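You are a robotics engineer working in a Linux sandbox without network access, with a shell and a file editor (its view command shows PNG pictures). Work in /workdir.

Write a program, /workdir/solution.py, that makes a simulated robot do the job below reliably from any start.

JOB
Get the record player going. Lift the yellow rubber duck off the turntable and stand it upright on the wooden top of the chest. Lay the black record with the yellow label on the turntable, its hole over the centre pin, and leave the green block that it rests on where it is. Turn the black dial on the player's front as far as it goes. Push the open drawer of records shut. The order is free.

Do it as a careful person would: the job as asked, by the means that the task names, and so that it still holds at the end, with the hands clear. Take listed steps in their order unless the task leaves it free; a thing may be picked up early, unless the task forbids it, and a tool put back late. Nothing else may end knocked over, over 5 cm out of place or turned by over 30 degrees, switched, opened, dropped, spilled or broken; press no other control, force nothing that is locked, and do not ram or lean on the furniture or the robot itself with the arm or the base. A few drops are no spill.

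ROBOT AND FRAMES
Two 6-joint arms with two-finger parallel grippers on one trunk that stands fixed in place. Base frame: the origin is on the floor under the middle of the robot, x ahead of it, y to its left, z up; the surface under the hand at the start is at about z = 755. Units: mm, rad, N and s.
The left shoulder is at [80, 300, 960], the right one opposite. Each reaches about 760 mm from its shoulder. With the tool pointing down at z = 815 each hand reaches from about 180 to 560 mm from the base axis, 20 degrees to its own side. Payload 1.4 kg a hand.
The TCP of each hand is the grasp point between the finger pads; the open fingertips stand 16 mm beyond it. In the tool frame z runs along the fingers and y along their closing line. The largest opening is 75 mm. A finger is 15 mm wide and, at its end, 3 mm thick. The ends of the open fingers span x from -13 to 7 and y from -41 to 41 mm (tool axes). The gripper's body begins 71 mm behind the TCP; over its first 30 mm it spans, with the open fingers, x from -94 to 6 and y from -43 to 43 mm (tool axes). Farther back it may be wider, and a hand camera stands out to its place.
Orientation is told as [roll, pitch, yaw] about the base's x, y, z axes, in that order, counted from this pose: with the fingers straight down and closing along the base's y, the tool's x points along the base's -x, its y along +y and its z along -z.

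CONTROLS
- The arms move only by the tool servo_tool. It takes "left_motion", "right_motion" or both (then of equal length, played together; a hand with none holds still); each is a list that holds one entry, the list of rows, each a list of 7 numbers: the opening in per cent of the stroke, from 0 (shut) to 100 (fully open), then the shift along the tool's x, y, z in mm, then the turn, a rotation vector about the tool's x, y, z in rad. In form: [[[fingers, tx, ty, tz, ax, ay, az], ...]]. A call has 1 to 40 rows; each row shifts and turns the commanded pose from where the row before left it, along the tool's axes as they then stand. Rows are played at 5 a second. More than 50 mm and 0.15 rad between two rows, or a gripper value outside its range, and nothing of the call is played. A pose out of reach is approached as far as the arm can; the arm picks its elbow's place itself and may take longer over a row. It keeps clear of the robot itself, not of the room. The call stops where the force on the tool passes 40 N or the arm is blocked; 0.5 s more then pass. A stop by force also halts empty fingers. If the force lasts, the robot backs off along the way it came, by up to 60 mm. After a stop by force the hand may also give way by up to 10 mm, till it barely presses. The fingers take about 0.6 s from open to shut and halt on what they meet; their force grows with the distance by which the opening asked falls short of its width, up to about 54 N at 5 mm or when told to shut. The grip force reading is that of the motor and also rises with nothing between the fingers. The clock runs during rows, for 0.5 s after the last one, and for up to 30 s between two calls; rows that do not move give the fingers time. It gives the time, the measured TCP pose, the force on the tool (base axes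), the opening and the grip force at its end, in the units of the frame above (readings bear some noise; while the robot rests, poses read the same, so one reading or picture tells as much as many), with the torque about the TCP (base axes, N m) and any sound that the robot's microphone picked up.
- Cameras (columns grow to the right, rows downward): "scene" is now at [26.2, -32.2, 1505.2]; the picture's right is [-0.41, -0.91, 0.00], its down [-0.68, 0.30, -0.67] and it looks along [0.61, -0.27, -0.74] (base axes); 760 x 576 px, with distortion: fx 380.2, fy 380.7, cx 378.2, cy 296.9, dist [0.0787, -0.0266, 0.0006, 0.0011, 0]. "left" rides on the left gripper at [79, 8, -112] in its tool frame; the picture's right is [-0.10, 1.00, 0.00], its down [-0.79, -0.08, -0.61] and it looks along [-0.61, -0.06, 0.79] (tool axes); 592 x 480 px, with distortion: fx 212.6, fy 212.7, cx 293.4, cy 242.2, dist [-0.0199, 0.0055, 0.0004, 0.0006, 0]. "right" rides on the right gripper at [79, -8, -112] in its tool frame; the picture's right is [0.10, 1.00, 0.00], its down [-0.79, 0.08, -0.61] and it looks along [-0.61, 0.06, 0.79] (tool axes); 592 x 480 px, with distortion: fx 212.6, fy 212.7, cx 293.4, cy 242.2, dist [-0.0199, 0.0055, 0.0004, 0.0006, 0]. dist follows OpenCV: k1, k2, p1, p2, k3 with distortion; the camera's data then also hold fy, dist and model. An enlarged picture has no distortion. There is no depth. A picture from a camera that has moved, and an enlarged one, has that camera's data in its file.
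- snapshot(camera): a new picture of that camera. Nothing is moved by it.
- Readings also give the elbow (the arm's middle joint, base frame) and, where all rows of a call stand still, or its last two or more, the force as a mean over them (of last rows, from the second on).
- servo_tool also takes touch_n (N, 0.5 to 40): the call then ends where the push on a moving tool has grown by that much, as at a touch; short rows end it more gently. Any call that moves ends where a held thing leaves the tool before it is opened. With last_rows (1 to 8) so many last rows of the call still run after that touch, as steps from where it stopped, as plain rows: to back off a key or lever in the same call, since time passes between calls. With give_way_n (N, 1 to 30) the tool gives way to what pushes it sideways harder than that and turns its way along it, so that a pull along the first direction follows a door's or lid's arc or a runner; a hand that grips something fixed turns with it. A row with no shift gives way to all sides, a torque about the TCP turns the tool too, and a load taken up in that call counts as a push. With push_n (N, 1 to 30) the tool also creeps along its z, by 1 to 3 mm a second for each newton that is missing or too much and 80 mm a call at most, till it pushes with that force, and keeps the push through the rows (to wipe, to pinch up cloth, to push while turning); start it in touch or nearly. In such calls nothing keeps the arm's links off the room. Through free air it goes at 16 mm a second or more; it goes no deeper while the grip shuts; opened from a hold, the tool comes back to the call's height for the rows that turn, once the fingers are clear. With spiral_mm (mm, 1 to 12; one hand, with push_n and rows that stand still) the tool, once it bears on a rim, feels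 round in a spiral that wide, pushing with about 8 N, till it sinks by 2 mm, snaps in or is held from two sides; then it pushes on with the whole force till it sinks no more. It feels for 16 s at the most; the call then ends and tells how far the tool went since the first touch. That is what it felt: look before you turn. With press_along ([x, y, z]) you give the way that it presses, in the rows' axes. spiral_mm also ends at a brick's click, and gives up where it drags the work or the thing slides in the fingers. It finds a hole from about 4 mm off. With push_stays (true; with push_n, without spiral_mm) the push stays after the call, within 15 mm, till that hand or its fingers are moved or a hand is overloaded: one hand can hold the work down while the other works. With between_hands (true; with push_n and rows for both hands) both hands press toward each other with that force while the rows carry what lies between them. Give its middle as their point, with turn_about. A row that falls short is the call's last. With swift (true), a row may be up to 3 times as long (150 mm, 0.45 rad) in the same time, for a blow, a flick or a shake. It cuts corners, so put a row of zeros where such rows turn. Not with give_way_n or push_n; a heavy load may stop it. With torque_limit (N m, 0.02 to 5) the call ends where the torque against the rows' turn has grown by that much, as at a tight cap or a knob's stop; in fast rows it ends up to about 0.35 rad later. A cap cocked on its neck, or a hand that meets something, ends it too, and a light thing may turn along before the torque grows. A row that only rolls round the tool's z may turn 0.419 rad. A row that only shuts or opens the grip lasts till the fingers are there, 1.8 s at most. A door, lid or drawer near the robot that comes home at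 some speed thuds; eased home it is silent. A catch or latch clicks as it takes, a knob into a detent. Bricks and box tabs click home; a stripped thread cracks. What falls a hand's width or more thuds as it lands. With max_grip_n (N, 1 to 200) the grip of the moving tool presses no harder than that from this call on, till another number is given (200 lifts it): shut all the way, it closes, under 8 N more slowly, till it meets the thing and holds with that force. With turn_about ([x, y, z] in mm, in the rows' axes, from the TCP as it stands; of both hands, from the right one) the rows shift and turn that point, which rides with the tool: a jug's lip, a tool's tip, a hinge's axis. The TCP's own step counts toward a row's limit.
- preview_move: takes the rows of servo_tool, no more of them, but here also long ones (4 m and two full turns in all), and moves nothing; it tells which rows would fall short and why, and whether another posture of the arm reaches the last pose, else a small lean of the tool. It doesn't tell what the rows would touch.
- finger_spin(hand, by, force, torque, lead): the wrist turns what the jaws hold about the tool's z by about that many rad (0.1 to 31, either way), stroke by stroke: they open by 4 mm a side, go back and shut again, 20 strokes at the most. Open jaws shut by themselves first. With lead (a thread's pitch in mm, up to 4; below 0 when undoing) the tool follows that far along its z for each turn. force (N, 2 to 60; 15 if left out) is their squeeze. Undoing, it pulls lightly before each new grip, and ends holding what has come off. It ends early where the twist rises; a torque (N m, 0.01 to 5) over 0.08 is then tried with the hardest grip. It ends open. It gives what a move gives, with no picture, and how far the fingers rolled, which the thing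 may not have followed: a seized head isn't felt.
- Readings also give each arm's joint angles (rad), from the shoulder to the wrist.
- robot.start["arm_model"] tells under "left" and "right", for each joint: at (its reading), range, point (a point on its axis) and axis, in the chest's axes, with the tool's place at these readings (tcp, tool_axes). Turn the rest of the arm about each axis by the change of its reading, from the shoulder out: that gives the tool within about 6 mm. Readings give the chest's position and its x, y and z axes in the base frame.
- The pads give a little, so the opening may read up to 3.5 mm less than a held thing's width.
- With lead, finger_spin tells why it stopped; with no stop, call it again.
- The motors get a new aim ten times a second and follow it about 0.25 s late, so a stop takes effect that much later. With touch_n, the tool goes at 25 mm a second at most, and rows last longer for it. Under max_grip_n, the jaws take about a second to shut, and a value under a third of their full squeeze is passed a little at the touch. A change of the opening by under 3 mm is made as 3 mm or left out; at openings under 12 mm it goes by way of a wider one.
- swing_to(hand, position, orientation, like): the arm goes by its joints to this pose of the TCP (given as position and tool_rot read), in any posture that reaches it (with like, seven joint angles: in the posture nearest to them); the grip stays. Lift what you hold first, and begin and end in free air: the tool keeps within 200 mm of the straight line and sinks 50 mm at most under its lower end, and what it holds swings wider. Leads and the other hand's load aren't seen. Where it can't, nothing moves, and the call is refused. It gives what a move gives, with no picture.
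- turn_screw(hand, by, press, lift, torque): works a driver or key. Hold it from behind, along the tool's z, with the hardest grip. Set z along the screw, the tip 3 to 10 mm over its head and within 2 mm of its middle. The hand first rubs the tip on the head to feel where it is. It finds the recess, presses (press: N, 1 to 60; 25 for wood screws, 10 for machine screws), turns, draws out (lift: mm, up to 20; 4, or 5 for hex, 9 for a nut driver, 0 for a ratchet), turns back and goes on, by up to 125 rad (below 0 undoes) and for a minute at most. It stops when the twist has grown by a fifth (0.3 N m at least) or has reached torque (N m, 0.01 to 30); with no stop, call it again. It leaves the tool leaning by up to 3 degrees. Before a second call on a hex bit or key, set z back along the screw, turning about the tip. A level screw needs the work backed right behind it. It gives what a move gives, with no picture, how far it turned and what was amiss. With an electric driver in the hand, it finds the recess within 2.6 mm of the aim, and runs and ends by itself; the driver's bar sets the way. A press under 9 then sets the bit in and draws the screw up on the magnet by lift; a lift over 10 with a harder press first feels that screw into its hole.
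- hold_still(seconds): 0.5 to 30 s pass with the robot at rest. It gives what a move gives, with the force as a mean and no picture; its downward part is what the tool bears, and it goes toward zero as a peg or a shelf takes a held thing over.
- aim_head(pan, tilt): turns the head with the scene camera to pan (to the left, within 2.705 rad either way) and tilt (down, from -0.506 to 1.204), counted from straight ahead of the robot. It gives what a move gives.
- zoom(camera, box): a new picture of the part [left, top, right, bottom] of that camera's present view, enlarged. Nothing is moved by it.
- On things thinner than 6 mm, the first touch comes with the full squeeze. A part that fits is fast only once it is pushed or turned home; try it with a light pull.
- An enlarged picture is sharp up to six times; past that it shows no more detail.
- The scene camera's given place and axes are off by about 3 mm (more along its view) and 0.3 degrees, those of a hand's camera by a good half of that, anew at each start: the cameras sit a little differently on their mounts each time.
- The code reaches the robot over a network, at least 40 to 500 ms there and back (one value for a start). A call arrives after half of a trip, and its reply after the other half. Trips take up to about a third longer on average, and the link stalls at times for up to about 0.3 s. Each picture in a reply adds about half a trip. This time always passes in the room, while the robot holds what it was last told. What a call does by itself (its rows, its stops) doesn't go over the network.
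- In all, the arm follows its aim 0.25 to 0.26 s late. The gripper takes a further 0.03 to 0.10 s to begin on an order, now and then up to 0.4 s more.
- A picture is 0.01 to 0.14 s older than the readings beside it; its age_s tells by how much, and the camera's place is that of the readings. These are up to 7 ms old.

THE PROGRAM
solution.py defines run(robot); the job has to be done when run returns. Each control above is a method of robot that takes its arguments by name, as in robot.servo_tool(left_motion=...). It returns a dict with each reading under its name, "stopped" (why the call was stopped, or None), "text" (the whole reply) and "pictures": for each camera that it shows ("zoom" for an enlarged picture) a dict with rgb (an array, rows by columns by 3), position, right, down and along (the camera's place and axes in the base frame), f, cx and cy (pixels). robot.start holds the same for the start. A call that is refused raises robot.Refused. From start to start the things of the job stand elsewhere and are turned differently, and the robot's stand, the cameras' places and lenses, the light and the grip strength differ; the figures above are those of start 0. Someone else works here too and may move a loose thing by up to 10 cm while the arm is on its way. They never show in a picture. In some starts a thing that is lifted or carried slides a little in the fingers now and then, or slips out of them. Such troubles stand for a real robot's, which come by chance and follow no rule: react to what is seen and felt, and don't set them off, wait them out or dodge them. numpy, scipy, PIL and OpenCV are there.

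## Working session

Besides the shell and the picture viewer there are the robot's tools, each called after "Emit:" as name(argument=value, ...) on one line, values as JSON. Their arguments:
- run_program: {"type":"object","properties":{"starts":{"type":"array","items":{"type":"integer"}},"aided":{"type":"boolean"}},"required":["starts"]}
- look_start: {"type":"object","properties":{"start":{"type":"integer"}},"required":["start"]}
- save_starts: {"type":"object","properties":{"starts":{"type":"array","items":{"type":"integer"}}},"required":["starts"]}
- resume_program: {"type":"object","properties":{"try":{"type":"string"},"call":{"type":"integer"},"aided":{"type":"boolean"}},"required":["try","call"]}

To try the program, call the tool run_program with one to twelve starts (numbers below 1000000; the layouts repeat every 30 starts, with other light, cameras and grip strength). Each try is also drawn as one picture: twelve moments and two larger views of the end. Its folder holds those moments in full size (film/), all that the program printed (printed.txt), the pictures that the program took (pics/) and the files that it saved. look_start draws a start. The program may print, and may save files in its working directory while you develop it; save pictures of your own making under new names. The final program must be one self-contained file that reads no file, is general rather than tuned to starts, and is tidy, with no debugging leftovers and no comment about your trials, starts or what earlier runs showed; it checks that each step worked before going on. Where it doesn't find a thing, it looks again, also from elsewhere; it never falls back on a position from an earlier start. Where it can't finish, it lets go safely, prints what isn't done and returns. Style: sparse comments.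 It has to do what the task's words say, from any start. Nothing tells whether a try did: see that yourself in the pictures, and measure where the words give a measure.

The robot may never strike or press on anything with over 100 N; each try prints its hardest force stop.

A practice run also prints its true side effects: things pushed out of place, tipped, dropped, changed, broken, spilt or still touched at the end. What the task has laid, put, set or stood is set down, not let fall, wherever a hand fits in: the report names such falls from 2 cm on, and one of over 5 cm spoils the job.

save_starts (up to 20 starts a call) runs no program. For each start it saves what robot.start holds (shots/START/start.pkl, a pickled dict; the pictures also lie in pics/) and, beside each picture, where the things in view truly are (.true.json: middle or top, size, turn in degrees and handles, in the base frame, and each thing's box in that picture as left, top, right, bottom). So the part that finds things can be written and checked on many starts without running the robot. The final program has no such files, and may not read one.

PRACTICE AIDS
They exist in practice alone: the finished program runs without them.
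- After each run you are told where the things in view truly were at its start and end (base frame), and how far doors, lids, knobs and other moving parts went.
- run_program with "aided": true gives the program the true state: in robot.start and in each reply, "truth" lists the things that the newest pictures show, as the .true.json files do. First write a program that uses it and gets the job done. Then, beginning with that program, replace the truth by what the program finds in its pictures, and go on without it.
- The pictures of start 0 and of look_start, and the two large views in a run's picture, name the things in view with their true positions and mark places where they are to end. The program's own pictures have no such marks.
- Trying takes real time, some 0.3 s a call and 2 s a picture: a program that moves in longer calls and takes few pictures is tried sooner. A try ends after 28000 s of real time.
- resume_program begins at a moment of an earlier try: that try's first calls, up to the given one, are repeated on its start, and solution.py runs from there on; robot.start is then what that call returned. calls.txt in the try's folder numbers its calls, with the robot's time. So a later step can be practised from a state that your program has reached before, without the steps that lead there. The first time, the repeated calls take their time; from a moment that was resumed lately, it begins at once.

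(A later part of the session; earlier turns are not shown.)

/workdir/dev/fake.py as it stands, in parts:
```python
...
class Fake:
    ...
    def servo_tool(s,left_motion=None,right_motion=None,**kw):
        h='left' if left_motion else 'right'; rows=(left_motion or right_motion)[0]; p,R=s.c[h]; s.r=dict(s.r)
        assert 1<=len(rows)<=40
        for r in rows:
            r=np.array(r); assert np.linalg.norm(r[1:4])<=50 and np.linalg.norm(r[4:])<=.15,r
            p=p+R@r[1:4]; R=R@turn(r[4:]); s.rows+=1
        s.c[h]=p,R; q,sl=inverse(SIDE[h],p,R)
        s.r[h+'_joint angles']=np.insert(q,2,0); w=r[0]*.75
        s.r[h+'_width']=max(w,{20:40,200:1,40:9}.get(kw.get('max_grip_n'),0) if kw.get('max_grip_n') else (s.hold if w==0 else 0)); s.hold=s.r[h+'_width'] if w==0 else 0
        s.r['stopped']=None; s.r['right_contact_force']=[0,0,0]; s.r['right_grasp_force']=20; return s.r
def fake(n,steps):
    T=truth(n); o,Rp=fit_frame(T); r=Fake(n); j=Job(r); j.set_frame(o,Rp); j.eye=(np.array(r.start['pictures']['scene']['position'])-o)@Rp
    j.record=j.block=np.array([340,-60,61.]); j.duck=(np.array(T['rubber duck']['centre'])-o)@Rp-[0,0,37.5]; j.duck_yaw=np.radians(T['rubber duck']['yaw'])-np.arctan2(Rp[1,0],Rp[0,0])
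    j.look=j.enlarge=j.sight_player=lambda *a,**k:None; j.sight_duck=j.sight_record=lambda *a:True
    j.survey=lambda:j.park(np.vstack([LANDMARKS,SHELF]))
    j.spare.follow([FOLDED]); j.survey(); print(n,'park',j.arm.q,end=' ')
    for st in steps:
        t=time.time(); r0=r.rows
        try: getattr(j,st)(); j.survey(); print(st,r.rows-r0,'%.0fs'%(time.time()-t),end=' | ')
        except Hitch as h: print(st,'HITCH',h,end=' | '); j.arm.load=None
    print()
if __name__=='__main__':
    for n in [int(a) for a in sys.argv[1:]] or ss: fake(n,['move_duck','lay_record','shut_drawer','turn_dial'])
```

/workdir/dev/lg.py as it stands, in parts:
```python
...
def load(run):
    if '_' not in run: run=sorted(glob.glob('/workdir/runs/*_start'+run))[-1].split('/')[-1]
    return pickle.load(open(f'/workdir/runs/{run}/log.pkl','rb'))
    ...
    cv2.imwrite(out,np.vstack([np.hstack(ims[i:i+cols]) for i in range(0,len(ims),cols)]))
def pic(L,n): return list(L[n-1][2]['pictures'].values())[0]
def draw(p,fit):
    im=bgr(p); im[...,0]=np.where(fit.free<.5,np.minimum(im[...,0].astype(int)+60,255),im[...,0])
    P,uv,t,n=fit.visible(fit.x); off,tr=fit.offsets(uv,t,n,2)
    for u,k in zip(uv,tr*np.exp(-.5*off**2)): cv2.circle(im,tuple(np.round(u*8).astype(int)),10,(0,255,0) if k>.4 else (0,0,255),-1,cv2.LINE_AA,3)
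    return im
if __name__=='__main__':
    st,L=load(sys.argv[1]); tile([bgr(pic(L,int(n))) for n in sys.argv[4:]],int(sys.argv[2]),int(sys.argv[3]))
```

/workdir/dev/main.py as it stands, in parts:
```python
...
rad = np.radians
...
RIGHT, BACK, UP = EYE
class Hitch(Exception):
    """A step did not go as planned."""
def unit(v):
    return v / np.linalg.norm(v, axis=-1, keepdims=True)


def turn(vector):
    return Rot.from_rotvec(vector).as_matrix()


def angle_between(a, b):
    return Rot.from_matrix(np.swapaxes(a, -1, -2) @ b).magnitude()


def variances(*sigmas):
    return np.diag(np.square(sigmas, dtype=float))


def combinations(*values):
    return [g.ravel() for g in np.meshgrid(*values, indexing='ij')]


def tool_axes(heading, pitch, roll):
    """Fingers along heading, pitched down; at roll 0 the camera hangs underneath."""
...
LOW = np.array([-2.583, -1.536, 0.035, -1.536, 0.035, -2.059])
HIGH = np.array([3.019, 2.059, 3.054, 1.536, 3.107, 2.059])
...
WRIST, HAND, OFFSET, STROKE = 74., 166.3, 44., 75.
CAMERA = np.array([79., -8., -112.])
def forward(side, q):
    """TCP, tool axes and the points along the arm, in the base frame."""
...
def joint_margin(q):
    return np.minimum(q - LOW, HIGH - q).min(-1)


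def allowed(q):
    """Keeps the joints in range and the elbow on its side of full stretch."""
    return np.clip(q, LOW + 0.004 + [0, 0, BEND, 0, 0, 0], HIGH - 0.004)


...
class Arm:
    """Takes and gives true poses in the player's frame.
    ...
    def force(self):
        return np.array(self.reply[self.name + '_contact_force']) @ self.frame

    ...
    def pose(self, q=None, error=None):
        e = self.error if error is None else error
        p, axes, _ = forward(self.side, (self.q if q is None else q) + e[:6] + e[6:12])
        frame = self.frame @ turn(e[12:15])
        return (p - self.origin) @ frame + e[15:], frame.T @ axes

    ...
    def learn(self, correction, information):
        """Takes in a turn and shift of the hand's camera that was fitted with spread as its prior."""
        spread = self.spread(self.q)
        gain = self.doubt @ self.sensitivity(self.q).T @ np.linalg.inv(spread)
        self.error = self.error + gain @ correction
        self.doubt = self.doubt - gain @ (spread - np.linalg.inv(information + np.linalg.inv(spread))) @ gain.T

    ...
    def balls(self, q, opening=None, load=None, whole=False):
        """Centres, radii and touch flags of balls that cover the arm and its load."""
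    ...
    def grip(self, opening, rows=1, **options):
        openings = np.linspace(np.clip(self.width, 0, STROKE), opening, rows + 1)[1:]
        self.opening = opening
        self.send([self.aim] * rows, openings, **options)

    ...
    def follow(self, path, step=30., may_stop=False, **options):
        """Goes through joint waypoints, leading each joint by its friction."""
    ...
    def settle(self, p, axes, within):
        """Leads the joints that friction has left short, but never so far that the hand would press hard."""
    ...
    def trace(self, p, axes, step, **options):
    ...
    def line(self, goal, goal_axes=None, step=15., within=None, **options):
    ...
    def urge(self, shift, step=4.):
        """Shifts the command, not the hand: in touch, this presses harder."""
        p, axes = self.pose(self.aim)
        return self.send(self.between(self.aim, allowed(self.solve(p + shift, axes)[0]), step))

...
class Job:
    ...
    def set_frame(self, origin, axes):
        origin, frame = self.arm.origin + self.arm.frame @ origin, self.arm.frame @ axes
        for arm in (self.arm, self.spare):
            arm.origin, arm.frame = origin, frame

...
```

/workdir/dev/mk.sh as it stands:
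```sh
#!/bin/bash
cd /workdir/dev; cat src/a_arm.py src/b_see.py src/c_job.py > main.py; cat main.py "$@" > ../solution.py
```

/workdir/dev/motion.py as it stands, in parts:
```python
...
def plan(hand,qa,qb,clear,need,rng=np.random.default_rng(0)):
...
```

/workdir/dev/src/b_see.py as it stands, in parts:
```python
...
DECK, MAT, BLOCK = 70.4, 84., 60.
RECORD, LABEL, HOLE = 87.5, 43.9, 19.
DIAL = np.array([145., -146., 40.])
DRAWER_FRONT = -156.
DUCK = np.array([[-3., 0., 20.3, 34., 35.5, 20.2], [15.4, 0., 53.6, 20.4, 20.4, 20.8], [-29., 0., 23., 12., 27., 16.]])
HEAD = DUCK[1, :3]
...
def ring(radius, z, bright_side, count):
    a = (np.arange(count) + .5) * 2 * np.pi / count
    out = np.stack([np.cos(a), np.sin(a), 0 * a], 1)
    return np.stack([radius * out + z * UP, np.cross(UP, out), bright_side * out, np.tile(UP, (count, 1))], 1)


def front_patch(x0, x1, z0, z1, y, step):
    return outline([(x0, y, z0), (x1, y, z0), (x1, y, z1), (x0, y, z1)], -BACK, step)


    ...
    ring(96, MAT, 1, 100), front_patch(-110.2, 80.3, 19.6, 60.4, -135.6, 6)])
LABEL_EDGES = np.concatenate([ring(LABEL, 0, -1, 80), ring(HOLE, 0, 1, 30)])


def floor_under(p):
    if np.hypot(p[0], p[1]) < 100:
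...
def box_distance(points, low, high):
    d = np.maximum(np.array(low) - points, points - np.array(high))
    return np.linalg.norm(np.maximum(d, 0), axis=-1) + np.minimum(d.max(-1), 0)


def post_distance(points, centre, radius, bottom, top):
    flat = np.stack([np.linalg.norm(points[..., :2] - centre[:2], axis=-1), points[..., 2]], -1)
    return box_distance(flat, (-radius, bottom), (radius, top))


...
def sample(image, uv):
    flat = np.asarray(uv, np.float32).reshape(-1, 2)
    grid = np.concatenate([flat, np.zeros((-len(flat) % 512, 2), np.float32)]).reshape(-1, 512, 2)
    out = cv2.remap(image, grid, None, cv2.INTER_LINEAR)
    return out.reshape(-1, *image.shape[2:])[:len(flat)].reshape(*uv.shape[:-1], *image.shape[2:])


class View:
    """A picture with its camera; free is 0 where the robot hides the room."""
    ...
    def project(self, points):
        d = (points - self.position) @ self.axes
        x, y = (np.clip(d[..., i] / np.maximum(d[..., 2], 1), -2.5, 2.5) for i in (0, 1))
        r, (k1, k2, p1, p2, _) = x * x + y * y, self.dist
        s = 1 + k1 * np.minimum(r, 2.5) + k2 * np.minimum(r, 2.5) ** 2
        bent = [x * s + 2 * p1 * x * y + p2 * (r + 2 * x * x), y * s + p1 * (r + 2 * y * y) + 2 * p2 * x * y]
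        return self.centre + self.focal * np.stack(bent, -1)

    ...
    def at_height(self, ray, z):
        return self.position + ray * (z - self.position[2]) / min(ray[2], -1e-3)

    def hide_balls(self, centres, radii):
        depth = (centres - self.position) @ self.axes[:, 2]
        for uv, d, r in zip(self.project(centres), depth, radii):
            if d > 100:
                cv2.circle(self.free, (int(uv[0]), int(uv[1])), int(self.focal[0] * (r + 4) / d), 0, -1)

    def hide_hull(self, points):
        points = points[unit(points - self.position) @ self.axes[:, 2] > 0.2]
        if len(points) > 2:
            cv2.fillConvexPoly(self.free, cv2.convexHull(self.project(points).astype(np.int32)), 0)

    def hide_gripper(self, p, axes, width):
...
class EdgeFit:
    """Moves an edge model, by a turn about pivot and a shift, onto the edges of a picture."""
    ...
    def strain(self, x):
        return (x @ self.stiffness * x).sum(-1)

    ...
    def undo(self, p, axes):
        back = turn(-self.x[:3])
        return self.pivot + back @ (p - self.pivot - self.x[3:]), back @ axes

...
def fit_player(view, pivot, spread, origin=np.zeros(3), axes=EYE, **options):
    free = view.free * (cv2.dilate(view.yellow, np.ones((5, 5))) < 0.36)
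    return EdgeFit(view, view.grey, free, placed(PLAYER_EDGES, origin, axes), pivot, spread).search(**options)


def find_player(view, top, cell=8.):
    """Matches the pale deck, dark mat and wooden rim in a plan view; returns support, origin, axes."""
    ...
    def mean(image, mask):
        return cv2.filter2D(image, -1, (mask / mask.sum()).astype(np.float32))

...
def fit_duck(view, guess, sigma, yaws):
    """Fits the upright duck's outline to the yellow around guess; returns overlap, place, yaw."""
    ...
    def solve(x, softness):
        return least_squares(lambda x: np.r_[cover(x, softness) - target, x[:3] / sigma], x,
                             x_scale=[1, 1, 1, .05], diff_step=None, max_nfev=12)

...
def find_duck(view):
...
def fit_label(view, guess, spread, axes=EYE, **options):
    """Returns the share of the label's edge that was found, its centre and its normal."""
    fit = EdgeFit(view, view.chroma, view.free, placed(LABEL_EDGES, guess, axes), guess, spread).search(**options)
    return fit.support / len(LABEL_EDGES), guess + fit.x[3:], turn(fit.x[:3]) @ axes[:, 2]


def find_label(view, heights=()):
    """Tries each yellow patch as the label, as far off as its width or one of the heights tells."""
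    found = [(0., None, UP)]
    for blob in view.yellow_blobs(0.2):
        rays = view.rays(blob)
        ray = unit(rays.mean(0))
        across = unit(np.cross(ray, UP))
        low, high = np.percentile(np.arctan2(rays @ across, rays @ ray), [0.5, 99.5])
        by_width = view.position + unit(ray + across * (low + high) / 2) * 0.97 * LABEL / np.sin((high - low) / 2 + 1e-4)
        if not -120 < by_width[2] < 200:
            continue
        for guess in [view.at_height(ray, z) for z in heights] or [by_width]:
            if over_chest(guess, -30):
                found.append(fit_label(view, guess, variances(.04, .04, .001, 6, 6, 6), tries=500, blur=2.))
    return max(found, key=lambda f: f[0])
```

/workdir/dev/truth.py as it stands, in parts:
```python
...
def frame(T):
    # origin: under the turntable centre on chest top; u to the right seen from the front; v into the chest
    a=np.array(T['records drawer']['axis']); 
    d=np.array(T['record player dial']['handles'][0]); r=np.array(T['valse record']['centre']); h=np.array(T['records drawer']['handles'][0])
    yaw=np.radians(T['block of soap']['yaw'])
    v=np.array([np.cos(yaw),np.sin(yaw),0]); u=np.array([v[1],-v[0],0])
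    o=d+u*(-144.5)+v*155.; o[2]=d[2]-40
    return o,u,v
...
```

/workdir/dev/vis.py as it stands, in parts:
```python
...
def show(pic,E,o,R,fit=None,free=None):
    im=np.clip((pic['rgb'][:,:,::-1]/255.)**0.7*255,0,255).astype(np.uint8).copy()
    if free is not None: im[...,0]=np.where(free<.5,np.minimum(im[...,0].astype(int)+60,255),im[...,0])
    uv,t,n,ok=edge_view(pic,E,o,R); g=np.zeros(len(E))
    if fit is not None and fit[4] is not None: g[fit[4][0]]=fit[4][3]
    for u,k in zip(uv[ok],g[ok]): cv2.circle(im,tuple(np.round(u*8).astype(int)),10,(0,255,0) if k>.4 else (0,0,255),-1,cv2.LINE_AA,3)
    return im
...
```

```bash
cd /workdir/dev && python - <<'E'
s=open('src/b_see.py').read()
s=s.replace("DRAWER_FRONT = -156.","DRAWER_FRONT = -162.")
s=s.replace('''LABEL_EDGES = np.concatenate([ring(LABEL, 0, -1, 80), ring(HOLE, 0, 1, 30)])
''','''LABEL_EDGES = np.concatenate([ring(LABEL, 0, -1, 80), ring(HOLE, 0, 1, 30)])
TAG_EDGES = front_patch(-29.5, 56.5, -78.5, -58, DRAWER_FRONT - 0.7, 4)
TONE_ARM = np.array([(155, y, 112 - y / 8, 9) for y in range(-10, 120, 12)] + [(156, -30, 115, 24), (155, 85, 92, 20)])
''')
s+='''

def drawer_gap(view):
    """How far the drawer stands open, told by its white tag; None where the tag is not seen."""
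    gaps = np.arange(-10., 200.)
    points, inward = TAG_EDGES[:, 0] - gaps[:, None, None] * BACK, TAG_EDGES[:, 2]
    inside, outside = (view.project(points + 3 * s * inward) for s in (1, -1))
    contrast = np.log((sample(view.grey, inside) + 10) / (sample(view.grey, outside) + 10))
    score = (np.minimum(contrast, 0.4) * sample(view.free, outside)).mean(1)
    # The tags of the drawers below look like this one farther out, so the first match counts.
    matches = gaps[score > max(0.2, 0.8 * score.max())]
    return matches[matches < matches[0] + 8].mean() if len(matches) else None
'''
open('src/b_see.py','w').write(s)
E
cat > src/c_job.py <<'E'


# ---------------------------------------------------------------- the job

LANDMARKS = np.array([(x, y, DECK) for x in (-120, 40, 200) for y in (-125, 0, 125)]
                     + [(0, 0, 140), (-110, -136, 20), (80, -136, 20), (14, -232, -68), (14, -162, -68)], float)
SHELF = np.array([(x, y, BLOCK) for x in (290, 345, 400) for y in (-115, -60, -5, 130)], float)
MIDDLE = np.array([40., -20., 60.])
FOLDED = np.array([-0.5, -0.7, 2.4, 0.9, np.pi / 2, 0.])
FLAT = np.array([1., 1., 0.])


class Job:
    def __init__(self, robot):
        self.robot = robot
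        self.arm, self.spare = Arm(robot, 'right'), Arm(robot, 'left')
        self.eye = self.eye_fit = self.picture = None
        self.duck, self.duck_yaw = None, 0.
        self.record, self.record_normal = None, UP
        self.block = None
        self.drawer = 120.

    # ------------------------------------------------------------ pictures

    def view_of(self, camera, picture, white=None):
        view, arm = View(picture, white), self.arm
        if camera == 'scene':
            view.position, view.axes = (view.position - arm.origin) @ arm.frame, arm.frame.T @ view.axes
            if self.eye_fit:
                view.position, view.axes = self.eye_fit.undo(view.position, view.axes)
            self.eye = view.position
            for either in (arm, self.spare):
                view.hide_balls(*either.balls(either.q, load=np.zeros((0, 4)), whole=True)[:2])
        else:
            (p, axes), (read, read_axes, _) = arm.pose(), forward(arm.side, arm.q)
            twist = axes @ read_axes.T
            view.position, view.axes = p + twist @ (view.position - read), twist @ view.axes
            view.hide_gripper(p, axes, arm.width)
        return view

    def look(self, camera):
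        self.picture = self.robot.snapshot(camera=camera)['pictures'][camera]
        return self.view_of(camera, self.picture)

    def enlarge(self, camera, view, centre, radius):
        reach = radius * view.axes.T[:2]
        uv = view.project(centre + np.vstack([reach, -reach]))
        half = view.size * np.clip((np.ptp(uv, axis=0) / view.size).max(), 1 / 6, 1) / 2
        middle = np.clip(view.project(centre), half, view.size - half)
        reply = self.robot.zoom(camera=camera, box=[int(v) for v in (*(middle - half), *(middle + half))])
        return self.view_of(camera, reply['pictures']['zoom'], view.white)

    def locate_player(self):
        self.spare.follow([FOLDED])
        pan, tilt = self.robot.start['head pan, tilt']
        for attempt, offset in enumerate((0., 0., -0.6, 0.6, -1.2, 1.2)):
            if attempt == 1:
                self.arm.follow([FOLDED])
            if offset:
                self.robot.aim_head(pan=float(np.clip(pan + offset, -2.7, 2.7)), tilt=tilt)
            top = self.robot.start['right_position'][2] - 128
            support, origin, axes = find_player(self.look('scene'), top)
            if support > 165:
                for arm in (self.arm, self.spare):
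                    arm.origin, arm.frame = origin, axes
                self.view_of('scene', self.picture)
                return
        raise Hitch('the record player was not found')

    def survey(self):
        """With the arm out of the way, finds the record, the duck and the drawer anew."""
        self.park(np.vstack([LANDMARKS, SHELF] + [p + 30 * UP for p in (self.duck, self.record) if p is not None]))
        view = self.look('scene')
        if not self.eye_fit:
            fit = fit_player(self.enlarge('scene', view, MIDDLE, 230), MAT * UP, variances(.005, .005, .01, 4, 4, 4), tries=400)
            self.eye_fit = fit if fit.support > 130 else None
            view = self.view_of('scene', self.picture)
        self.record = None
        share, centre, _ = find_label(view, (BLOCK + 1, MAT + 1, 1))
        if share > 0.4:
            share, centre, normal = find_label(self.enlarge('scene', view, centre, 75), (None, centre[2]))
            if share > 0.55:
                self.record, self.record_normal = centre, normal
                view.hide_hull(centre + ring(LABEL + 3, 0, 1, 16)[:, 0])
        self.duck = None
        overlap, place, yaw = find_duck(view)
        if overlap > 0.55:
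            close = self.enlarge('scene', view, place + 35 * UP, 80)
            overlap, place, yaw = fit_duck(close, place, [10, 10, 1], rad(np.arange(0, 360, 45)))
            if overlap > 0.75:
                self.duck, self.duck_yaw = place, yaw
        if self.drawer > 4:
            gap = drawer_gap(self.enlarge('scene', view, TAG_EDGES[:, 0].mean(0) - 60 * BACK, 140))
            self.drawer = self.drawer if gap is None else max(gap, 0)

    def sight_player(self):
        """Corrects the arm from its camera's view of the player; returns the view and whether that worked."""
        arm = self.arm
        view = self.look('right')
        view.hide_balls(TONE_ARM[:, :3], TONE_ARM[:, 3])
        p, axes = arm.pose()
        fit = fit_player(view, p + axes @ CAMERA, arm.spread(arm.q), tries=5000)
        found = fit.support > max(35, 0.45 * fit.seen)
        if found:
            arm.learn(-np.r_[fit.x[:3], turn(-fit.x[:3]) @ fit.x[3:]], fit.information)
        return self.view_of('right', self.picture), found

    def overview(self):
        """Looks down at the player from the pose that tells most about the arm's errors."""
        arm = self.arm
        heading, pitch, roll, distance = combinations(rad(np.arange(70, 200, 15)), rad(np.arange(25, 71, 15)),
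                                                      rad(np.arange(-120, 121, 30)), [280, 350, 420])
        axes = tool_axes(heading, pitch, roll)
        q, slack = arm.solve(MIDDLE - axes @ CAMERA - distance[:, None] * (axes @ [-0.1, 0, 1]), axes)
        q = q[(slack > 5) & (joint_margin(q) > 0.1) & (np.sin(q[:, 4]) > 0.35)]
        merit = np.linalg.slogdet(arm.spread(q))[1] - 0.3 * np.linalg.norm(q - arm.q, axis=1)
        arm.follow(self.route(q[np.argmax(merit + 0.3 * np.minimum(self.clearance(q), 75))], 65))
        return self.sight_player()

    def calibrate(self):
        sightings = 0
        for _ in range(8):
            sightings += self.overview()[1]
            if sightings == 3:
                return
        raise Hitch('the hand camera did not recognise the player')

    # ------------------------------------------------------------ planning

    def distances(self, points):
        base = self.arm.origin + points @ self.arm.frame.T
        near = {
            'chest': np.minimum(box_distance(points, (-212, -172, -32), (672, 270, 0)),
                                box_distance(points, (-212, DRAWER_FRONT, -600), (672, 270, 0))),
            'drawer': box_distance(points, (-200, DRAWER_FRONT - self.drawer, -192), (228, 0, -32)),
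            'knobs': np.min([post_distance(points, np.array(xy), 15, -136, -112)
                             for xy in ((14, DRAWER_FRONT - self.drawer - 18), (446, DRAWER_FRONT - 18))], 0),
            'player': box_distance(points, (-130, -135, 0), (210, 135, 72)),
            'turntable': post_distance(points, UP, 99, DECK, MAT),
            'dial': box_distance(points, DIAL - 14, DIAL + 14),
            'tone arm': np.minimum(box_distance(points, (143, -47, 100), (180, 110, 130)),
                                   post_distance(points, np.array([155, 85]), 16, DECK, 118)),
            'walls': np.minimum(250 - points[..., 1], points[..., 0] + 240),
            'robot': np.minimum(box_distance(base, (-80, -433, 805), (161, 433, 871)),
                                box_distance(base, (-150, -90, 0), (130, 600, 1600))),
        }
        if self.duck is not None:
            parts = self.duck + DUCK[:, :3] @ turn(self.duck_yaw * UP).T
            near['head'] = np.linalg.norm(points - parts[1], axis=-1) - 21
            near['duck'] = post_distance(points, parts[0], 28, parts[0, 2] - 8, parts[0, 2] + 8) - 11
        if self.record is not None:
            near['record'] = post_distance(points, self.record, RECORD, self.record[2] - 2, self.record[2] + 2)
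        if self.block is not None:
            near['block'] = post_distance(points, self.block, 44, 0, BLOCK)
        return near

    def clearance(self, q, touch=(), **shape):
        """The least gap between arm and room; fingertips and load may meet the things in touch."""
        centres, radii, tips = self.arm.balls(q, **shape)
        gaps = [(d - radii + 1000 * (tips & (name in touch))).min(-1) for name, d in self.distances(centres).items()]
        # Tool moves cannot steer the wrist across the arm's own base axis.
        wrist = forward(self.arm.side, q)[2][3]
        ahead = (wrist[..., 0] - 60) * np.cos(q[..., 0]) + (wrist[..., 1] + 300) * np.sin(q[..., 0])
        return np.min(gaps + [3 * (ahead - 70)], 0)

    def rate(self, stages, touch=(), enough=25., **shape):
        """Merit of candidate moves, each a few tool poses: room around the arm, in its joints, in its reach."""
        solved = [self.arm.solve(p, axes) for p, axes in stages]
        q, slack = np.array([s[0] for s in solved]), np.min([s[1] for s in solved], 0)
        margin = joint_margin(q).min(0)
        travel = np.abs(np.diff(q, axis=0)).max((0, 2), initial=0)
        merit = 80 * np.minimum(margin, 0.25) + 0.6 * np.minimum(slack, 25) - 15 * np.maximum(travel - 0.6, 0)
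        ok = (slack > 1) & (margin > 0.025) & (travel < 1.5)
        merit[~ok] = -np.inf
        if ok.any():
            gap = np.min([self.clearance(stage[ok], touch, **shape) for stage in q], 0)
            merit[ok] += np.minimum(gap - enough, 0) + 3 * np.minimum(gap - 0.4 * enough, 0)
        return merit

    @staticmethod
    def best(merit, what):
        if merit.max() < -90:
            raise Hitch(f'there is no way to reach {what}')
        return int(merit.argmax())

    def route(self, goal, gap):
        start = self.arm.q
        ends = self.clearance(np.array([start, goal]))

        def lack(path):
            q = np.concatenate([np.linspace(a, b, 2 + int(np.abs(b - a).max() / 0.05)) for a, b in zip(path, path[1:])])
            ramps = [end - 2 + 50 * np.abs(q - at).max(1) for end, at in zip(ends, (start, goal))]
            return max(0, (np.minimum(gap, np.minimum(*ramps)) - self.clearance(q)).max())

        def length(path):
            return np.linalg.norm(np.diff(path, axis=0) * [2, 2, 1.5, 1, 1, .5], axis=1).sum()

        random = np.random.default_rng(0)
        path = np.linspace(start, goal, 5)
        short = lack(path)
        for attempt in range(900):
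            if short == 0 and (attempt == 0 or attempt > 250):
                break
            bump = np.sin(np.linspace(0, np.pi, 5)) if attempt % 2 else np.arange(5) == random.integers(1, 4)
            change = np.outer(bump, random.normal(size=6) * random.uniform(0.02, 0.6))
            trial = path.copy()
            trial[1:-1] = np.clip(allowed(path + change)[1:-1], LOW + 0.05, HIGH - 0.05)
            if length(trial) < length(path) + 0.2 * short:
                trial_short = lack(trial)
                if length(trial) + 0.2 * trial_short < length(path) + 0.2 * short:
                    path, short = trial, trial_short
        if short > 0.6 * gap:
            raise Hitch('there is no free way for the arm')
        return list(path[1:])

    def go(self, p, axes, gap=40., within=6.):
        self.arm.follow(self.route(allowed(self.arm.solve(p, axes)[0]), gap))
        self.arm.settle(p, axes, within)

    def park(self, targets):
        """Moves the arm clear of the things, and out of the head camera's lines to the targets."""
        arm = self.arm
        base, lean, elbow, pitch = combinations(np.arange(-2., 1.1, 0.25), np.arange(-1.2, 0.5, 0.3),
                                                np.arange(1.6, 2.9, 0.3), [0., 0.6, 1.2])
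        q = np.vstack([arm.q, np.stack([base, lean, elbow, pitch, 0 * base + np.pi / 2, 0 * base], 1)])
        centres, radii, _ = arm.balls(q, whole=True)
        ahead = centres - self.eye
        along = ahead @ unit(targets - self.eye).T
        beside = (np.sqrt(np.maximum((ahead ** 2).sum(-1, keepdims=True) - along ** 2, 0)) - radii[:, None]).min(1)
        spread = np.linalg.norm((centres - arm.shoulder)[..., :2], axis=-1).max(1)
        strays = (spread > 380) & (centres[..., 0].max(1) > 680)
        merit = np.clip(beside, -10, 25).sum(1) + 4 * np.minimum(self.clearance(q), 70) - 500 * strays
        goal = q[np.argmax(merit - 6 * np.abs(q - arm.q).sum(1))]
        if np.abs(goal - arm.q).max() > 0.05:
            arm.follow(self.route(goal, 50))

    # ------------------------------------------------------------ the duck

    def duck_head(self):
        return self.duck + turn(self.duck_yaw * UP) @ HEAD

    def duck_grasp(self, near=None):
        head = self.duck_head()
        out = head - self.arm.shoulder
        swing, pitch, roll = combinations(rad(np.arange(-48, 49, 4)), rad(np.arange(8, 72, 3)), rad(np.arange(-42, 43, 6)))
        axes = tool_axes(np.arctan2(out[1], out[0]) + swing, pitch, roll)
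        beak = np.abs(axes[:, :, 1] @ turn(self.duck_yaw * UP)[:, 0])
        merit = self.rate([(head - 50 * axes[..., 2], axes), (head, axes)], ('head', 'duck'), opening=STROKE)
        merit -= 14 * np.abs(roll) + 25 * np.abs(pitch - rad(50)) + 5 * np.abs(swing) + 70 * np.maximum(beak - 0.75, 0)
        if near is not None:
            merit -= 40 * angle_between(near, axes)
        return axes[self.best(merit, 'the duck')]

    def reach_for_duck(self):
        arm = self.arm
        for _ in range(4):
            axes = self.duck_grasp()
            self.go(self.duck_head() - 80 * axes[:, 2] + 30 * UP, axes)
            if not self.sight_duck():
                continue
            axes = self.duck_grasp(axes)
            arm.line(self.duck_head() - 50 * axes[:, 2] + 10 * UP, axes, within=3)
            if self.sight_duck():
                return arm.line(self.duck_head(), axes, step=10, within=3)
        raise Hitch('the duck does not stay in its place')

    def sight_duck(self):
        """Tells whether the duck is still where it was."""
        view, _ = self.sight_player()
        view.hide_balls(TONE_ARM[:, :3], TONE_ARM[:, 3])
        before = self.duck
        overlap, place, yaw = fit_duck(view, before, [1, 1, 1], self.duck_yaw + rad([0, -40, 40, -80, 80]))
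        if overlap < 0.8 or np.linalg.norm(place - before) > 12:
            overlap, place, yaw = find_duck(view)
        if overlap < 0.75:
            raise Hitch('the duck is not where it was')
        self.duck, self.duck_yaw = place, yaw
        return np.linalg.norm(place - before) < 15

    def duck_spot(self, height):
        """A pose that stands the held duck on free wood, away from the record."""
        axes = self.arm.pose()[1]
        x, y, swing, tip = combinations(np.arange(290, 590, 30), np.arange(-90, 181, 30),
                                        rad(np.arange(-120, 121, 10)), rad([0, 4, 8, 12]))
        axes = turn(np.outer(swing, UP)) @ turn(np.outer(tip, unit(np.cross(UP, axes[:, 2])))) @ axes
        p = np.stack([x, y, height + 15 * np.sin(tip)], 1)
        merit = self.rate([(p, axes), (p - 50 * axes[..., 2] + 20 * UP, axes)], ('chest',), opening=60)
        merit -= 80 * tip + 4 * np.abs(swing) + 0.06 * np.hypot(x - 330, y - 140)
        if self.record is not None:
            merit -= 2 * np.maximum(185 - np.linalg.norm((p - self.record)[:, :2], axis=1), 0)
        i = self.best(merit, 'a free place for the duck')
        return p[i], axes[i]

    def move_duck(self):
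        arm = self.arm
        arm.grip(STROKE)
        self.reach_for_duck()
        arm.grip(0, max_grip_n=20)
        if not 22 < arm.width < 58:
            raise Hitch('the fingers missed the duck')
        p, axes = arm.pose()
        height = p[2] - self.duck[2]
        parts = self.duck + DUCK[:, :3] @ turn(self.duck_yaw * UP).T
        arm.load = np.c_[(parts - p) @ axes, [30, 21, 20]]
        self.duck = None
        arm.line(p + 70 * UP - 15 * axes[:, 2])
        self.check_hold(22)
        self.look('right')
        p, axes = self.duck_spot(height)
        self.go(p + 45 * UP, axes, gap=25)
        self.check_hold(22)
        self.look('right')
        arm.line(p - 3 * UP, axes, step=8, within=5)
        self.check_hold(22)
        self.duck = p + axes @ arm.load[0, :3] - DUCK[0, 2] * UP
        arm.load = None
        arm.grip(66)
        arm.line(p - 65 * axes[:, 2] + 25 * UP)

    def check_hold(self, least):
        if self.arm.width < least:
            self.arm.load = None
            raise Hitch('the thing slipped out of the fingers')

    # ------------------------------------------------------------ the record

    def record_grasps(self, heading, pitch, roll, bias):
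        """Poses that pinch the rim; bias is the angle from the fingers to the record's centre."""
        axes = tool_axes(heading, pitch, roll)
        inward = np.cos(bias)[:, None] * axes[..., 2] + np.sin(bias)[:, None] * axes[..., 0]
        tilt = np.arccos(np.abs(axes[:, 2, 1]))
        p = self.record + np.outer(40 * np.tan(tilt), UP) - 74 * inward
        outside = p - 45 * unit(inward * FLAT)
        merit = self.rate([(outside, axes), (p, axes), (p + 30 * UP, axes)], ('record',), opening=50)
        return p, outside, axes, merit - 90 * tilt - 600 * np.maximum(tilt - rad(11), 0)

    def record_rests(self, heading, pitch, roll, hold):
        """Poses that lean the record's far rim on the mat; hold is its centre in tool axes."""
        axes = tool_axes(heading, pitch, roll)
        tilt = np.arccos(np.abs(axes[:, 2, 1]))
        p = np.outer(MAT + 1 + RECORD * np.sin(tilt), UP) - (axes @ hold[..., None])[..., 0]
        p[:, 2] = np.maximum(p[:, 2], MAT + 8)
        merit = self.rate([(p + 35 * UP, axes), (p, axes), (p - 35 * axes[..., 2], axes)],
                          ('turntable', 'player'), enough=12, opening=14, load=np.zeros((0, 4)))
        return p, axes, merit - 120 * tilt

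    def plan_record(self):
        sides, biases = combinations([-np.pi / 2, np.pi / 2], rad(np.arange(-30, 61, 15)))
        plans = []
        for side, bias in zip(sides, biases):
            heading, pitch, lean = combinations(rad(np.arange(20, 240, 3)), rad(np.arange(2, 14, 1.5)), rad([-4, 0, 4]))
            p, outside, axes, merit = self.record_grasps(heading, pitch, side + lean, bias + 0 * lean)
            rests = self.record_rests(heading, pitch, side + lean, 74 * np.array([np.sin(bias), 0, np.cos(bias)]))[2]
            i = merit.argmax()
            plans.append((merit[i] + rests.max() - 8 * abs(bias - 0.2), side, bias, heading[i], outside[i], axes[i]))
        return plans[self.best(np.array([plan[0] for plan in plans]), 'the record')][1:]

    def sight_record(self):
        """Tells whether the record is still where it was."""
        view, _ = self.sight_player()
        heights = (None, self.record[2])
        share, centre, normal = find_label(self.enlarge('right', view, self.record, 85), heights)
        if share < 0.5:
            share, centre, normal = find_label(view, heights)
        if share < 0.4 or normal[2] < np.cos(rad(12)):
            raise Hitch('the record is not where it was')
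        moved = np.linalg.norm(centre - self.record)
        self.record = self.block = centre
        return moved < 20

    def pick_record(self):
        arm = self.arm
        for _ in range(4):
            side, bias, heading, outside, axes = self.plan_record()
            arm.grip(STROKE)
            self.go(outside + 45 * UP, axes)
            if self.sight_record():
                break
        else:
            raise Hitch('the record does not stay in its place')
        swing, pitch, lean, shift = combinations(rad(np.arange(-15, 16, 1.5)), rad(np.arange(2, 14, 1.)),
                                                 rad([-4, -2, 0, 2, 4]), rad([-8, 0, 8]))
        choice = np.array([heading + swing, pitch, side + lean, bias + shift])
        merit = self.record_grasps(*choice)[3] - 20 * np.abs(swing) - 20 * np.abs(shift)
        choice = choice[:, [self.best(merit, 'the record')]]
        p, outside, axes, _ = (part[0] for part in self.record_grasps(*choice))
        gap = 127 * np.tan(np.arccos(abs(axes[2, 1]))) + 13
        arm.grip(np.clip(2 * gap, 40, STROKE))
        sink = max(gap - STROKE / 2, 0) * UP
        arm.line(outside + 12 * UP, axes, within=3)
        if not self.sight_record():
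            raise Hitch('the record is not where it was')
        p, outside, axes, _ = (part[0] for part in self.record_grasps(*choice))
        arm.line(outside - sink, axes, step=8, within=3)
        arm.line(p - sink, axes, step=8, within=2.5)
        hold = (self.record - arm.pose()[0]) @ arm.pose()[1] * [1, 0, 1]
        arm.grip(0, rows=6, max_grip_n=200)
        self.hold_record(hold)
        self.record = None
        arm.line(p + 30 * UP, step=8)
        arm.line(p + 70 * UP)
        self.check_hold(0.5)
        return side, hold

    def hold_record(self, hold):
        rim = ring(RECORD - 2, 0, 1, 16)[:, 0]
        self.arm.load = np.c_[hold + rim[:, [0, 2, 1]], np.full(16, 4)]

    def sight_hold(self, hold):
        """Where the head camera sees the held record's centre, in tool axes."""
        p, axes = self.arm.pose()
        guess, normal = p + axes @ hold, axes[:, 1] * np.sign(axes[2, 1])
        view = self.enlarge('scene', self.look('scene'), guess, 90)
        share, centre, _ = fit_label(view, guess, variances(.03, .03, .001, 10, 10, 2), turn(np.cross(UP, normal)))
        return (centre - p) @ axes if share > 0.35 else hold

    def lay_record(self):
        arm = self.arm
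        side, hold = self.pick_record()
        heading, pitch, lean = combinations(rad(np.arange(20, 240, 2)), rad(np.arange(2, 14, 1.)), rad([-4, -2, 0, 2, 4]))
        p, axes, merit = self.record_rests(heading, pitch, side + lean, hold)
        i = self.best(merit, 'the turntable')
        self.go(p[i] + 50 * UP, axes[i], gap=30)
        self.sight_player()
        hold = self.sight_hold(hold)
        p, axes, merit = self.record_rests(heading, pitch, side + lean, hold)
        i = self.best(merit - 30 * np.abs(heading - heading[i]), 'the turntable')
        arm.line(p[i] + 20 * UP, axes[i], within=2)
        self.sight_player()
        hold = self.sight_hold(hold)
        p, axes, _ = (part[0] for part in self.record_rests(heading[[i]], pitch[[i]], side + lean[[i]], hold))
        arm.line(p + 14 * UP, axes, step=5, within=2)
        arm.line(p, axes, step=5, within=3)
        self.sight_hold(hold)
        arm.load = None
        p, axes = arm.pose()
        arm.grip(np.clip(2 * (p[2] + 16 * axes[2, 2] - MAT - 4), 14, 50), rows=5)
        self.sight_hold(hold)
        away = -unit(axes @ hold * FLAT)
        arm.line(p + 45 * away, axes, step=6)
        self.record = (MAT + 1) * UP
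        arm.line(p + 60 * away + 40 * UP, axes)

    # ------------------------------------------------------------ the drawer and the dial

    def shut_drawer(self):
        arm = self.arm
        x, z, swing, pitch, roll = combinations([70., 110., 150.], [-150., -120., -90.], rad(np.arange(-45, 61, 15)),
                                                rad(np.arange(10, 56, 7.5)), rad(np.arange(-180, 180, 30)))
        axes = tool_axes(np.pi / 2 + swing, pitch, roll)
        shut = np.stack([x, 0 * x + DRAWER_FRONT, z], 1) - 16 * axes[..., 2]
        before = shut - (self.drawer + 35) * BACK
        merit = self.rate([(before, axes), (shut - self.drawer * BACK, axes)], ('drawer',), opening=0)
        gap, self.drawer = self.drawer, 0.
        merit += self.rate([(shut - gap * BACK, axes), (shut + 10 * BACK, axes)], ('drawer', 'chest'), 15, opening=0)
        self.drawer = gap
        i = self.best(merit - 20 * np.abs(swing) - 10 * pitch - 0.05 * x, 'the drawer')
        shut, axes = shut[i], axes[i]
        arm.grip(0, max_grip_n=20)
        self.go(before[i], axes)
        self.look('right')
        stopped = arm.line(shut - 8 * BACK, axes, step=8, may_stop=True)
        depths = [arm.pose()[0][1] - shut[1]]
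        while not stopped and len(depths) < 16 and arm.force[1] > -33:
            stopped = arm.urge(4 * BACK)
            depths.append(arm.pose()[0][1] - shut[1])
            if len(depths) > 3 and depths[-1] > -10 and depths[-1] - depths[-4] < 2.5:
                break
        self.look('right')
        arm.line(shut - (60 - min(depths[-1], 0)) * BACK, axes)
        self.drawer = 10 - min(depths[-1], 0)

    def turn_dial(self):
        arm = self.arm
        tilts = rad(np.arange(-60, 61, 7.5))
        roll, first, last = combinations(rad(np.arange(-180, 180, 10)), tilts, tilts)

        def poses(done, back=0., i=slice(None)):
            tilt = first[i] + done * (last[i] - first[i])
            axes = turn(np.multiply.outer(roll[i] + done * rad(78), BACK)) @ tool_axes(np.pi / 2, tilt, 0)
            tips = 16 * axes[..., 1, 2] + np.maximum(7 * axes[..., 1, 0], -13 * axes[..., 1, 0])
            return DIAL + np.multiply.outer(5 - tips - back, BACK), axes

        def merits():
            stages = [poses(0, 45)] + [poses(done) for done in np.linspace(0, 1, 5)] + [poses(1, 35)]
            merit = self.rate(stages, ('dial', 'player'), 18, opening=40)
            return merit - 25 * np.abs(last - first) - 15 * (first ** 2 + last ** 2) - 4 * np.abs(np.sin(roll))

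        i = self.best(merits(), 'the dial')
        arm.grip(46)
        self.go(*poses(0, 50, i))
        self.enlarge('right', self.sight_player()[0], DIAL, 40)
        i = self.best(merits() - 30 * angle_between(poses(0, 0, i)[1], poses(0)[1]), 'the dial')
        arm.line(*poses(0, 26, i), within=2.5)
        self.enlarge('right', self.sight_player()[0], DIAL, 40)
        arm.line(*poses(0, 20, i), step=6, within=2)
        arm.line(*poses(0, 0, i), step=6, within=2.5)
        arm.grip(0, max_grip_n=30)
        self.look('right')
        for k in range(4):
            arm.trace(*poses((k + np.linspace(0.2, 1, 5)) / 4, 0, i), step=12, may_stop=True)
        self.look('right')
        arm.grip(44)
        arm.line(*poses(1, 40, i))
        self.enlarge('right', self.sight_player()[0], DIAL, 40)


def run(robot):
    job = Job(robot)
    job.locate_player()
    job.survey()
    job.block = job.record
    job.calibrate()
    for step in (job.shut_drawer, job.move_duck, job.lay_record, job.turn_dial):
        try:
            step()
        except Hitch as hitch:
            print('HITCH', hitch)
            return
        job.survey()
        if step == job.move_duck:
            job.enlarge('scene', job.look('scene'), MAT * UP, 40)
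    job.enlarge('scene', job.look('scene'), DIAL, 40)
E
cat > hook.py <<'E'

# ---- dev only
import pickle as _pk, time as _time, sys as _sys
np.set_printoptions(precision=1,suppress=True,linewidth=220)
_LOG=[]; _J=[]; _TF=[]; _TR={}
_d=np.degrees
_LAY={('music chest top','top'):(230,58,0),('record player','centre'):(40,0,42.4),('tone arm pivot','centre'):(155,85,99),('record player dial','centre'):(145,-145.7,40),('turntable','top'):(0,0,84),('cards drawer','handles'):(446,-180.6,-124.2)}
def _truth(out):
    if 'truth' not in out: return ''
    T={}
    for t in out['truth']: T.setdefault(t['name'],{}).update(t)
    if not _TF:
        K=[(v,np.ravel(T[n][k])) for (n,k),v in _LAY.items() if k in T.get(n,{})]
        if len(K)<3: return ''
        A=np.array([k[0] for k in K]);B=np.array([k[1] for k in K]); a=A-A.mean(0); b=B-B.mean(0)
        R=turn(UP*np.arctan2((a[:,0]*b[:,1]-a[:,1]*b[:,0]).sum(),(a[:,:2]*b[:,:2]).sum())); _TF.extend([B.mean(0)-R@A.mean(0),R])
    s=''
    for n,t in T.items():
        if n in('rubber duck','valse record','block of soap'): v='%s y%.0f t%s'%(np.round((t['centre']-_TF[0])@_TF[1]).astype(int),(t['yaw']-_d(np.arctan2(_TF[1][1,0],_TF[1][0,0]))+180)%360-180,t['tilt'])
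        elif n in('records drawer','record player dial','tone arm pivot'): v='%.0f'%t['now']
        else: continue
        if _TR.get(n)!=v: _TR[n]=v; s+=' TRUE %s %s'%(n.split()[-1],v)
    return s
def _pack(out):
    o=dict(out)
    if o.get('pictures'): o['pictures']={k:dict(p,rgb=cv2.imencode('.png',p['rgb'])[1]) for k,p in o['pictures'].items()}
    return o
class _Spy:
    def __init__(s,r): s.r=r; s.start=r.start; s.Refused=r.Refused; s.n=0; print(_truth(r.start))
    def __getattr__(s,k):
        def f(**kw):
            out=getattr(s.r,k)(**kw); s.n+=1
            fr=_sys._getframe(1); names=[]
            while fr and len(names)<7: names.append(fr.f_code.co_name); fr=fr.f_back
            tag='<'.join(n for n in names if n not in ('send','g','run','_run','follow','trace','<module>','look','enlarge','_run_code','work'))
            a=_J[0].arm
            _LOG.append((k,kw,_pack(out),tag,dict(origin=a.origin,frame=a.frame,error=a.error,doubt=a.doubt,load=a.load,**{n:getattr(_J[0],n) for n in('duck','duck_yaw','record','block','drawer')},eye=_J[0].eye_fit and (_J[0].eye_fit.x,_J[0].eye_fit.pivot))))
            if k=='servo_tool' and 'right_motion' in kw:
                old=a.reply; a.reply=out; p,R=a.pose(); q=a.q; a.reply=old
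                print('  #%d t%.0f'%(s.n,out['time_s']),tag[:30],len(kw['right_motion'][0]),'p',p,'F',np.round(np.array(out['right_contact_force'])@a.frame).astype(int),'T',np.round(np.array(out['right_torque'])@a.frame*100).astype(int),'w',out['right_width'],round(out['right_grasp_force']),'q',np.round(q*100).astype(int),out['stopped'] or '',[l for l in out['text'].split('\n') if 'sound' in l.lower() or 'short' in l or 'heard' in l] or '')
            elif k in('snapshot','zoom'): print('  #%d'%s.n,k,kw['camera'],tag[:30],_truth(out))
            return out
        return f
def _wrap(owner,name,show):
    f=getattr(owner,name,None) if not isinstance(owner,dict) else owner.get(name)
    if f is None: return
    def g(*a,**k):
        t=_time.process_time(); r=f(*a,**k); t=_time.process_time()-t; s=show(a,r)
        if s or t>1: print(name,s,'[%.1fs]'%t if t>1 else '')
        return r
    if isinstance(owner,dict): owner[name]=g
    else: setattr(owner,name,g)
def _ax(R): return 'az %.0f pitch %.0f yz %.1f'%(_d(np.arctan2(R[1,2],R[0,2])),_d(np.arcsin(-R[2,2])),_d(np.arcsin(R[2,1])))
_G=globals()
_wrap(_G,'find_label',lambda a,r:'%.2f %s n %s'%(r[0],r[1],_d(r[2][:2])))
_wrap(_G,'fit_label',lambda a,r:'%.2f %s n %s'%(r[0],r[1],_d(r[2][:2])) if len(a)>3 else '')
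_wrap(_G,'find_duck',lambda a,r:'%.2f %s %.0f'%(r[0],r[1],_d(r[2])))
_wrap(_G,'fit_duck',lambda a,r:'%.2f %s %.0f'%(r[0],r[1],_d(r[2])) if a[2][0]!=15 else '')
_wrap(_G,'drawer_gap',lambda a,r:str(r))
_wrap(_G,'dial_angle',lambda a,r:str(r))
_wrap(Arm,'learn',lambda a,r:'%s %s'%(np.round(a[0].error[:15]*1e3).astype(int),a[0].error[15:]))
_wrap(Job,'survey',lambda a,r:'duck %s %.0f record %s n %s drawer %.1f'%(a[0].duck,_d(a[0].duck_yaw),a[0].record,_d(a[0].record_normal[:2]),a[0].drawer))
_wrap(Job,'sight_duck',lambda a,r:'' if r else 'MOVED')
_wrap(Job,'sight_record',lambda a,r:'' if r else 'MOVED')
_wrap(Job,'sight_hold',lambda a,r:str(r))
_wrap(Job,'duck_grasp',lambda a,r:_ax(r))
_wrap(Job,'duck_spot',lambda a,r:'%s %s'%(r[0],_ax(r[1])))
_wrap(Job,'plan_record',lambda a,r:'side %.0f bias %.0f %s'%(_d(r[0]),_d(r[1]),_ax(r[4])))
_wrap(Job,'go',lambda a,r:'%s %s'%(a[1],_ax(a[2])))
_wrap(Job,'route',lambda a,r:'')
_wrap(_G,'fit_player',lambda a,f:'' if len(a)>3 else '%.0f/%d %s %s strain %.0f'%(f.support,f.seen,_d(f.x[:3]),f.x[3:],f.strain(f.x)))
_b=Job.best
Job.best=staticmethod(lambda m,w:(print('best',w,'%.0f'%m.max()),_b(m,w))[1])
_i=Job.__init__
def _init(s,r): _i(s,r); _J.append(s)
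Job.__init__=_init
_run=run
def run(robot):
    import contextlib
    with open('dev.txt','w') as f, contextlib.redirect_stdout(f):
        try: _run(_Spy(robot))
        finally: _pk.dump((robot.start,_LOG),open('log.pkl','wb'))
    print(''.join(l for l in open('dev.txt') if 'HITCH' in l or 'MOVED' in l or l[0].isupper())[:600])
E
python - <<'E'
s=open('lg.py').read()
s=s.replace("def pic(L,n): return list(L[n-1][2]['pictures'].values())[0]","""def pic(L,n):
    p=list(L[n-1][2]['pictures'].values())[0]
    return p if p['rgb'].ndim==3 else dict(p,rgb=cv2.imdecode(p['rgb'],1))
def job_at(st,L,n):
    class R: start=st
    j=Job(R); S=L[n-1][4]
    for a in (j.arm,j.spare):
        a.origin,a.frame=S['origin'],S['frame']; a.reply=([st]+[l[2] for l in L[:n] if 'right_width' in l[2]])[-1]
    j.arm.error,j.arm.doubt,j.arm.load=S['error'],S['doubt'],S['load']; j.arm.opening=j.arm.width
    for k in ('duck','duck_yaw','record','block','drawer'): setattr(j,k,S[k])
    if S['eye']: j.eye_fit=EdgeFit(None,None,None,None,S['eye'][1],np.eye(6)); j.eye_fit.x=S['eye'][0]
    return j
def view_at(st,L,n):
    j=job_at(st,L,n); cam=L[n-1][1]['camera']; m=n
    while L[m-1][0]!='snapshot' or L[m-1][1]['camera']!=cam: m-=1
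    return j,j.view_of(cam,pic(L,n),View(pic(L,m)).white)""")
open('lg.py','w').write(s)
s=open('src/b_see.py').read()
s=s.replace("            if d > 100:\n                cv2.circle(self.free, (int(uv[0]), int(uv[1])), int(self.focal[0] * (r + 4) / d), 0, -1)","            if d > 1.5 * r:\n                cv2.circle(self.free, (int(uv[0]), int(uv[1])), int(self.focal[0] * (r + 4) / d), 0, -1)")
open('src/b_see.py','w').write(s)
s=open('fake.py').read()
s=s.replace("j.set_frame(o,Rp);","j.arm.origin=j.spare.origin=o; j.arm.frame=j.spare.frame=Rp; j.drawer=70.;")
s=s.replace("j.look=j.enlarge=j.sight_player=lambda *a,**k:None;","j.look=j.enlarge=lambda *a,**k:None; j.sight_player=lambda:(j.arm.learn(np.zeros(6),np.diag([1e6]*3+[1]*3)),True); j.sight_hold=lambda h:h;")
s=s.replace("s.r['stopped']=None;","s.r['stopped']=None; s.r['text']='';").replace("['move_duck','lay_record','shut_drawer','turn_dial']","['calibrate','shut_drawer','move_duck','lay_record','turn_dial']")
s=s.replace("def fake(","_b=Job.best\nJob.best=staticmethod(lambda m,w:(print('[%.0f]'%m.max(),end=''),_b(m,w))[1])\ndef fake(")
open('fake.py','w').write(s)
E
./mk.sh hook.py; (time python fake.py 7 11 2 > f1.txt 2>&1) 2>&1 | grep real & python fake.py 10 18 21 > f2.txt 2>&1; wait; cat f1.txt f2.txt
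```

```text
real	0m37.023s
7 park [-0.3  0.3  1.9  1.2  1.6  0. ] calibrate 57 1s | [54]shut_drawer 127 1s | [25][25][31]move_duck 97 3s | [27][15][14][14]lay_record 126 6s | [15][15]turn_dial 124 1s | 
11 park [-0.   0.3  1.6  0.6  1.6  0. ] calibrate 78 0s | [49]shut_drawer 153 1s | [21][21][29]move_duck 88 2s | [17][8][12][12]lay_record 158 6s | [-6][-6]turn_dial 125 1s | 
2 park [ 0.3 -0.6  1.6 -0.   1.6  0. ] calibrate 102 1s | [62]shut_drawer 176 2s | [33][33][33]move_duck 133 5s | [6][1][10][10]lay_record 148 5s | [20][20]turn_dial 146 1s | 
10 park [-0.   0.3  1.9  1.2  1.6  0. ] calibrate 84 0s | [38]shut_drawer 130 3s | [24][24][23]move_duck 105 3s | [39][22][18][18]lay_record 128 7s | [25][25]turn_dial 115 2s | 
18 park [ 0.3 -0.6  1.6 -0.   1.6  0. ] calibrate 123 1s | [63]shut_drawer 143 1s | [32][32][33]move_duck 143 5s | [-2][1][5][5]lay_record 176 5s | [19][19]turn_dial 146 1s | 
21 park [-2.  -0.9  2.8 -0.   1.6  0. ] calibrate 102 1s | [62]shut_drawer 153 2s | [35][35][34]move_duck 158 4s | [18][7][14][14]lay_record 163 6s | [25][25]turn_dial 167 2s | 
```

```bash
cd /workdir/dev && python - <<'E'
s=open('src/b_see.py').read()
s=s.replace('''def find_label(view, heights=()):
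    """Tries each yellow patch as the label, as far off as its width or one of the heights tells."""''','''def find_label(view, heights):
    """Tries each yellow patch as the label at the given heights; None is the height that its width tells."""''')
s=s.replace("for guess in [view.at_height(ray, z) for z in heights] or [by_width]:","for guess in [by_width if z is None else view.at_height(ray, z) for z in heights]:")
open('src/b_see.py','w').write(s)
E
./mk.sh hook.py
```

```text
(no output)
```

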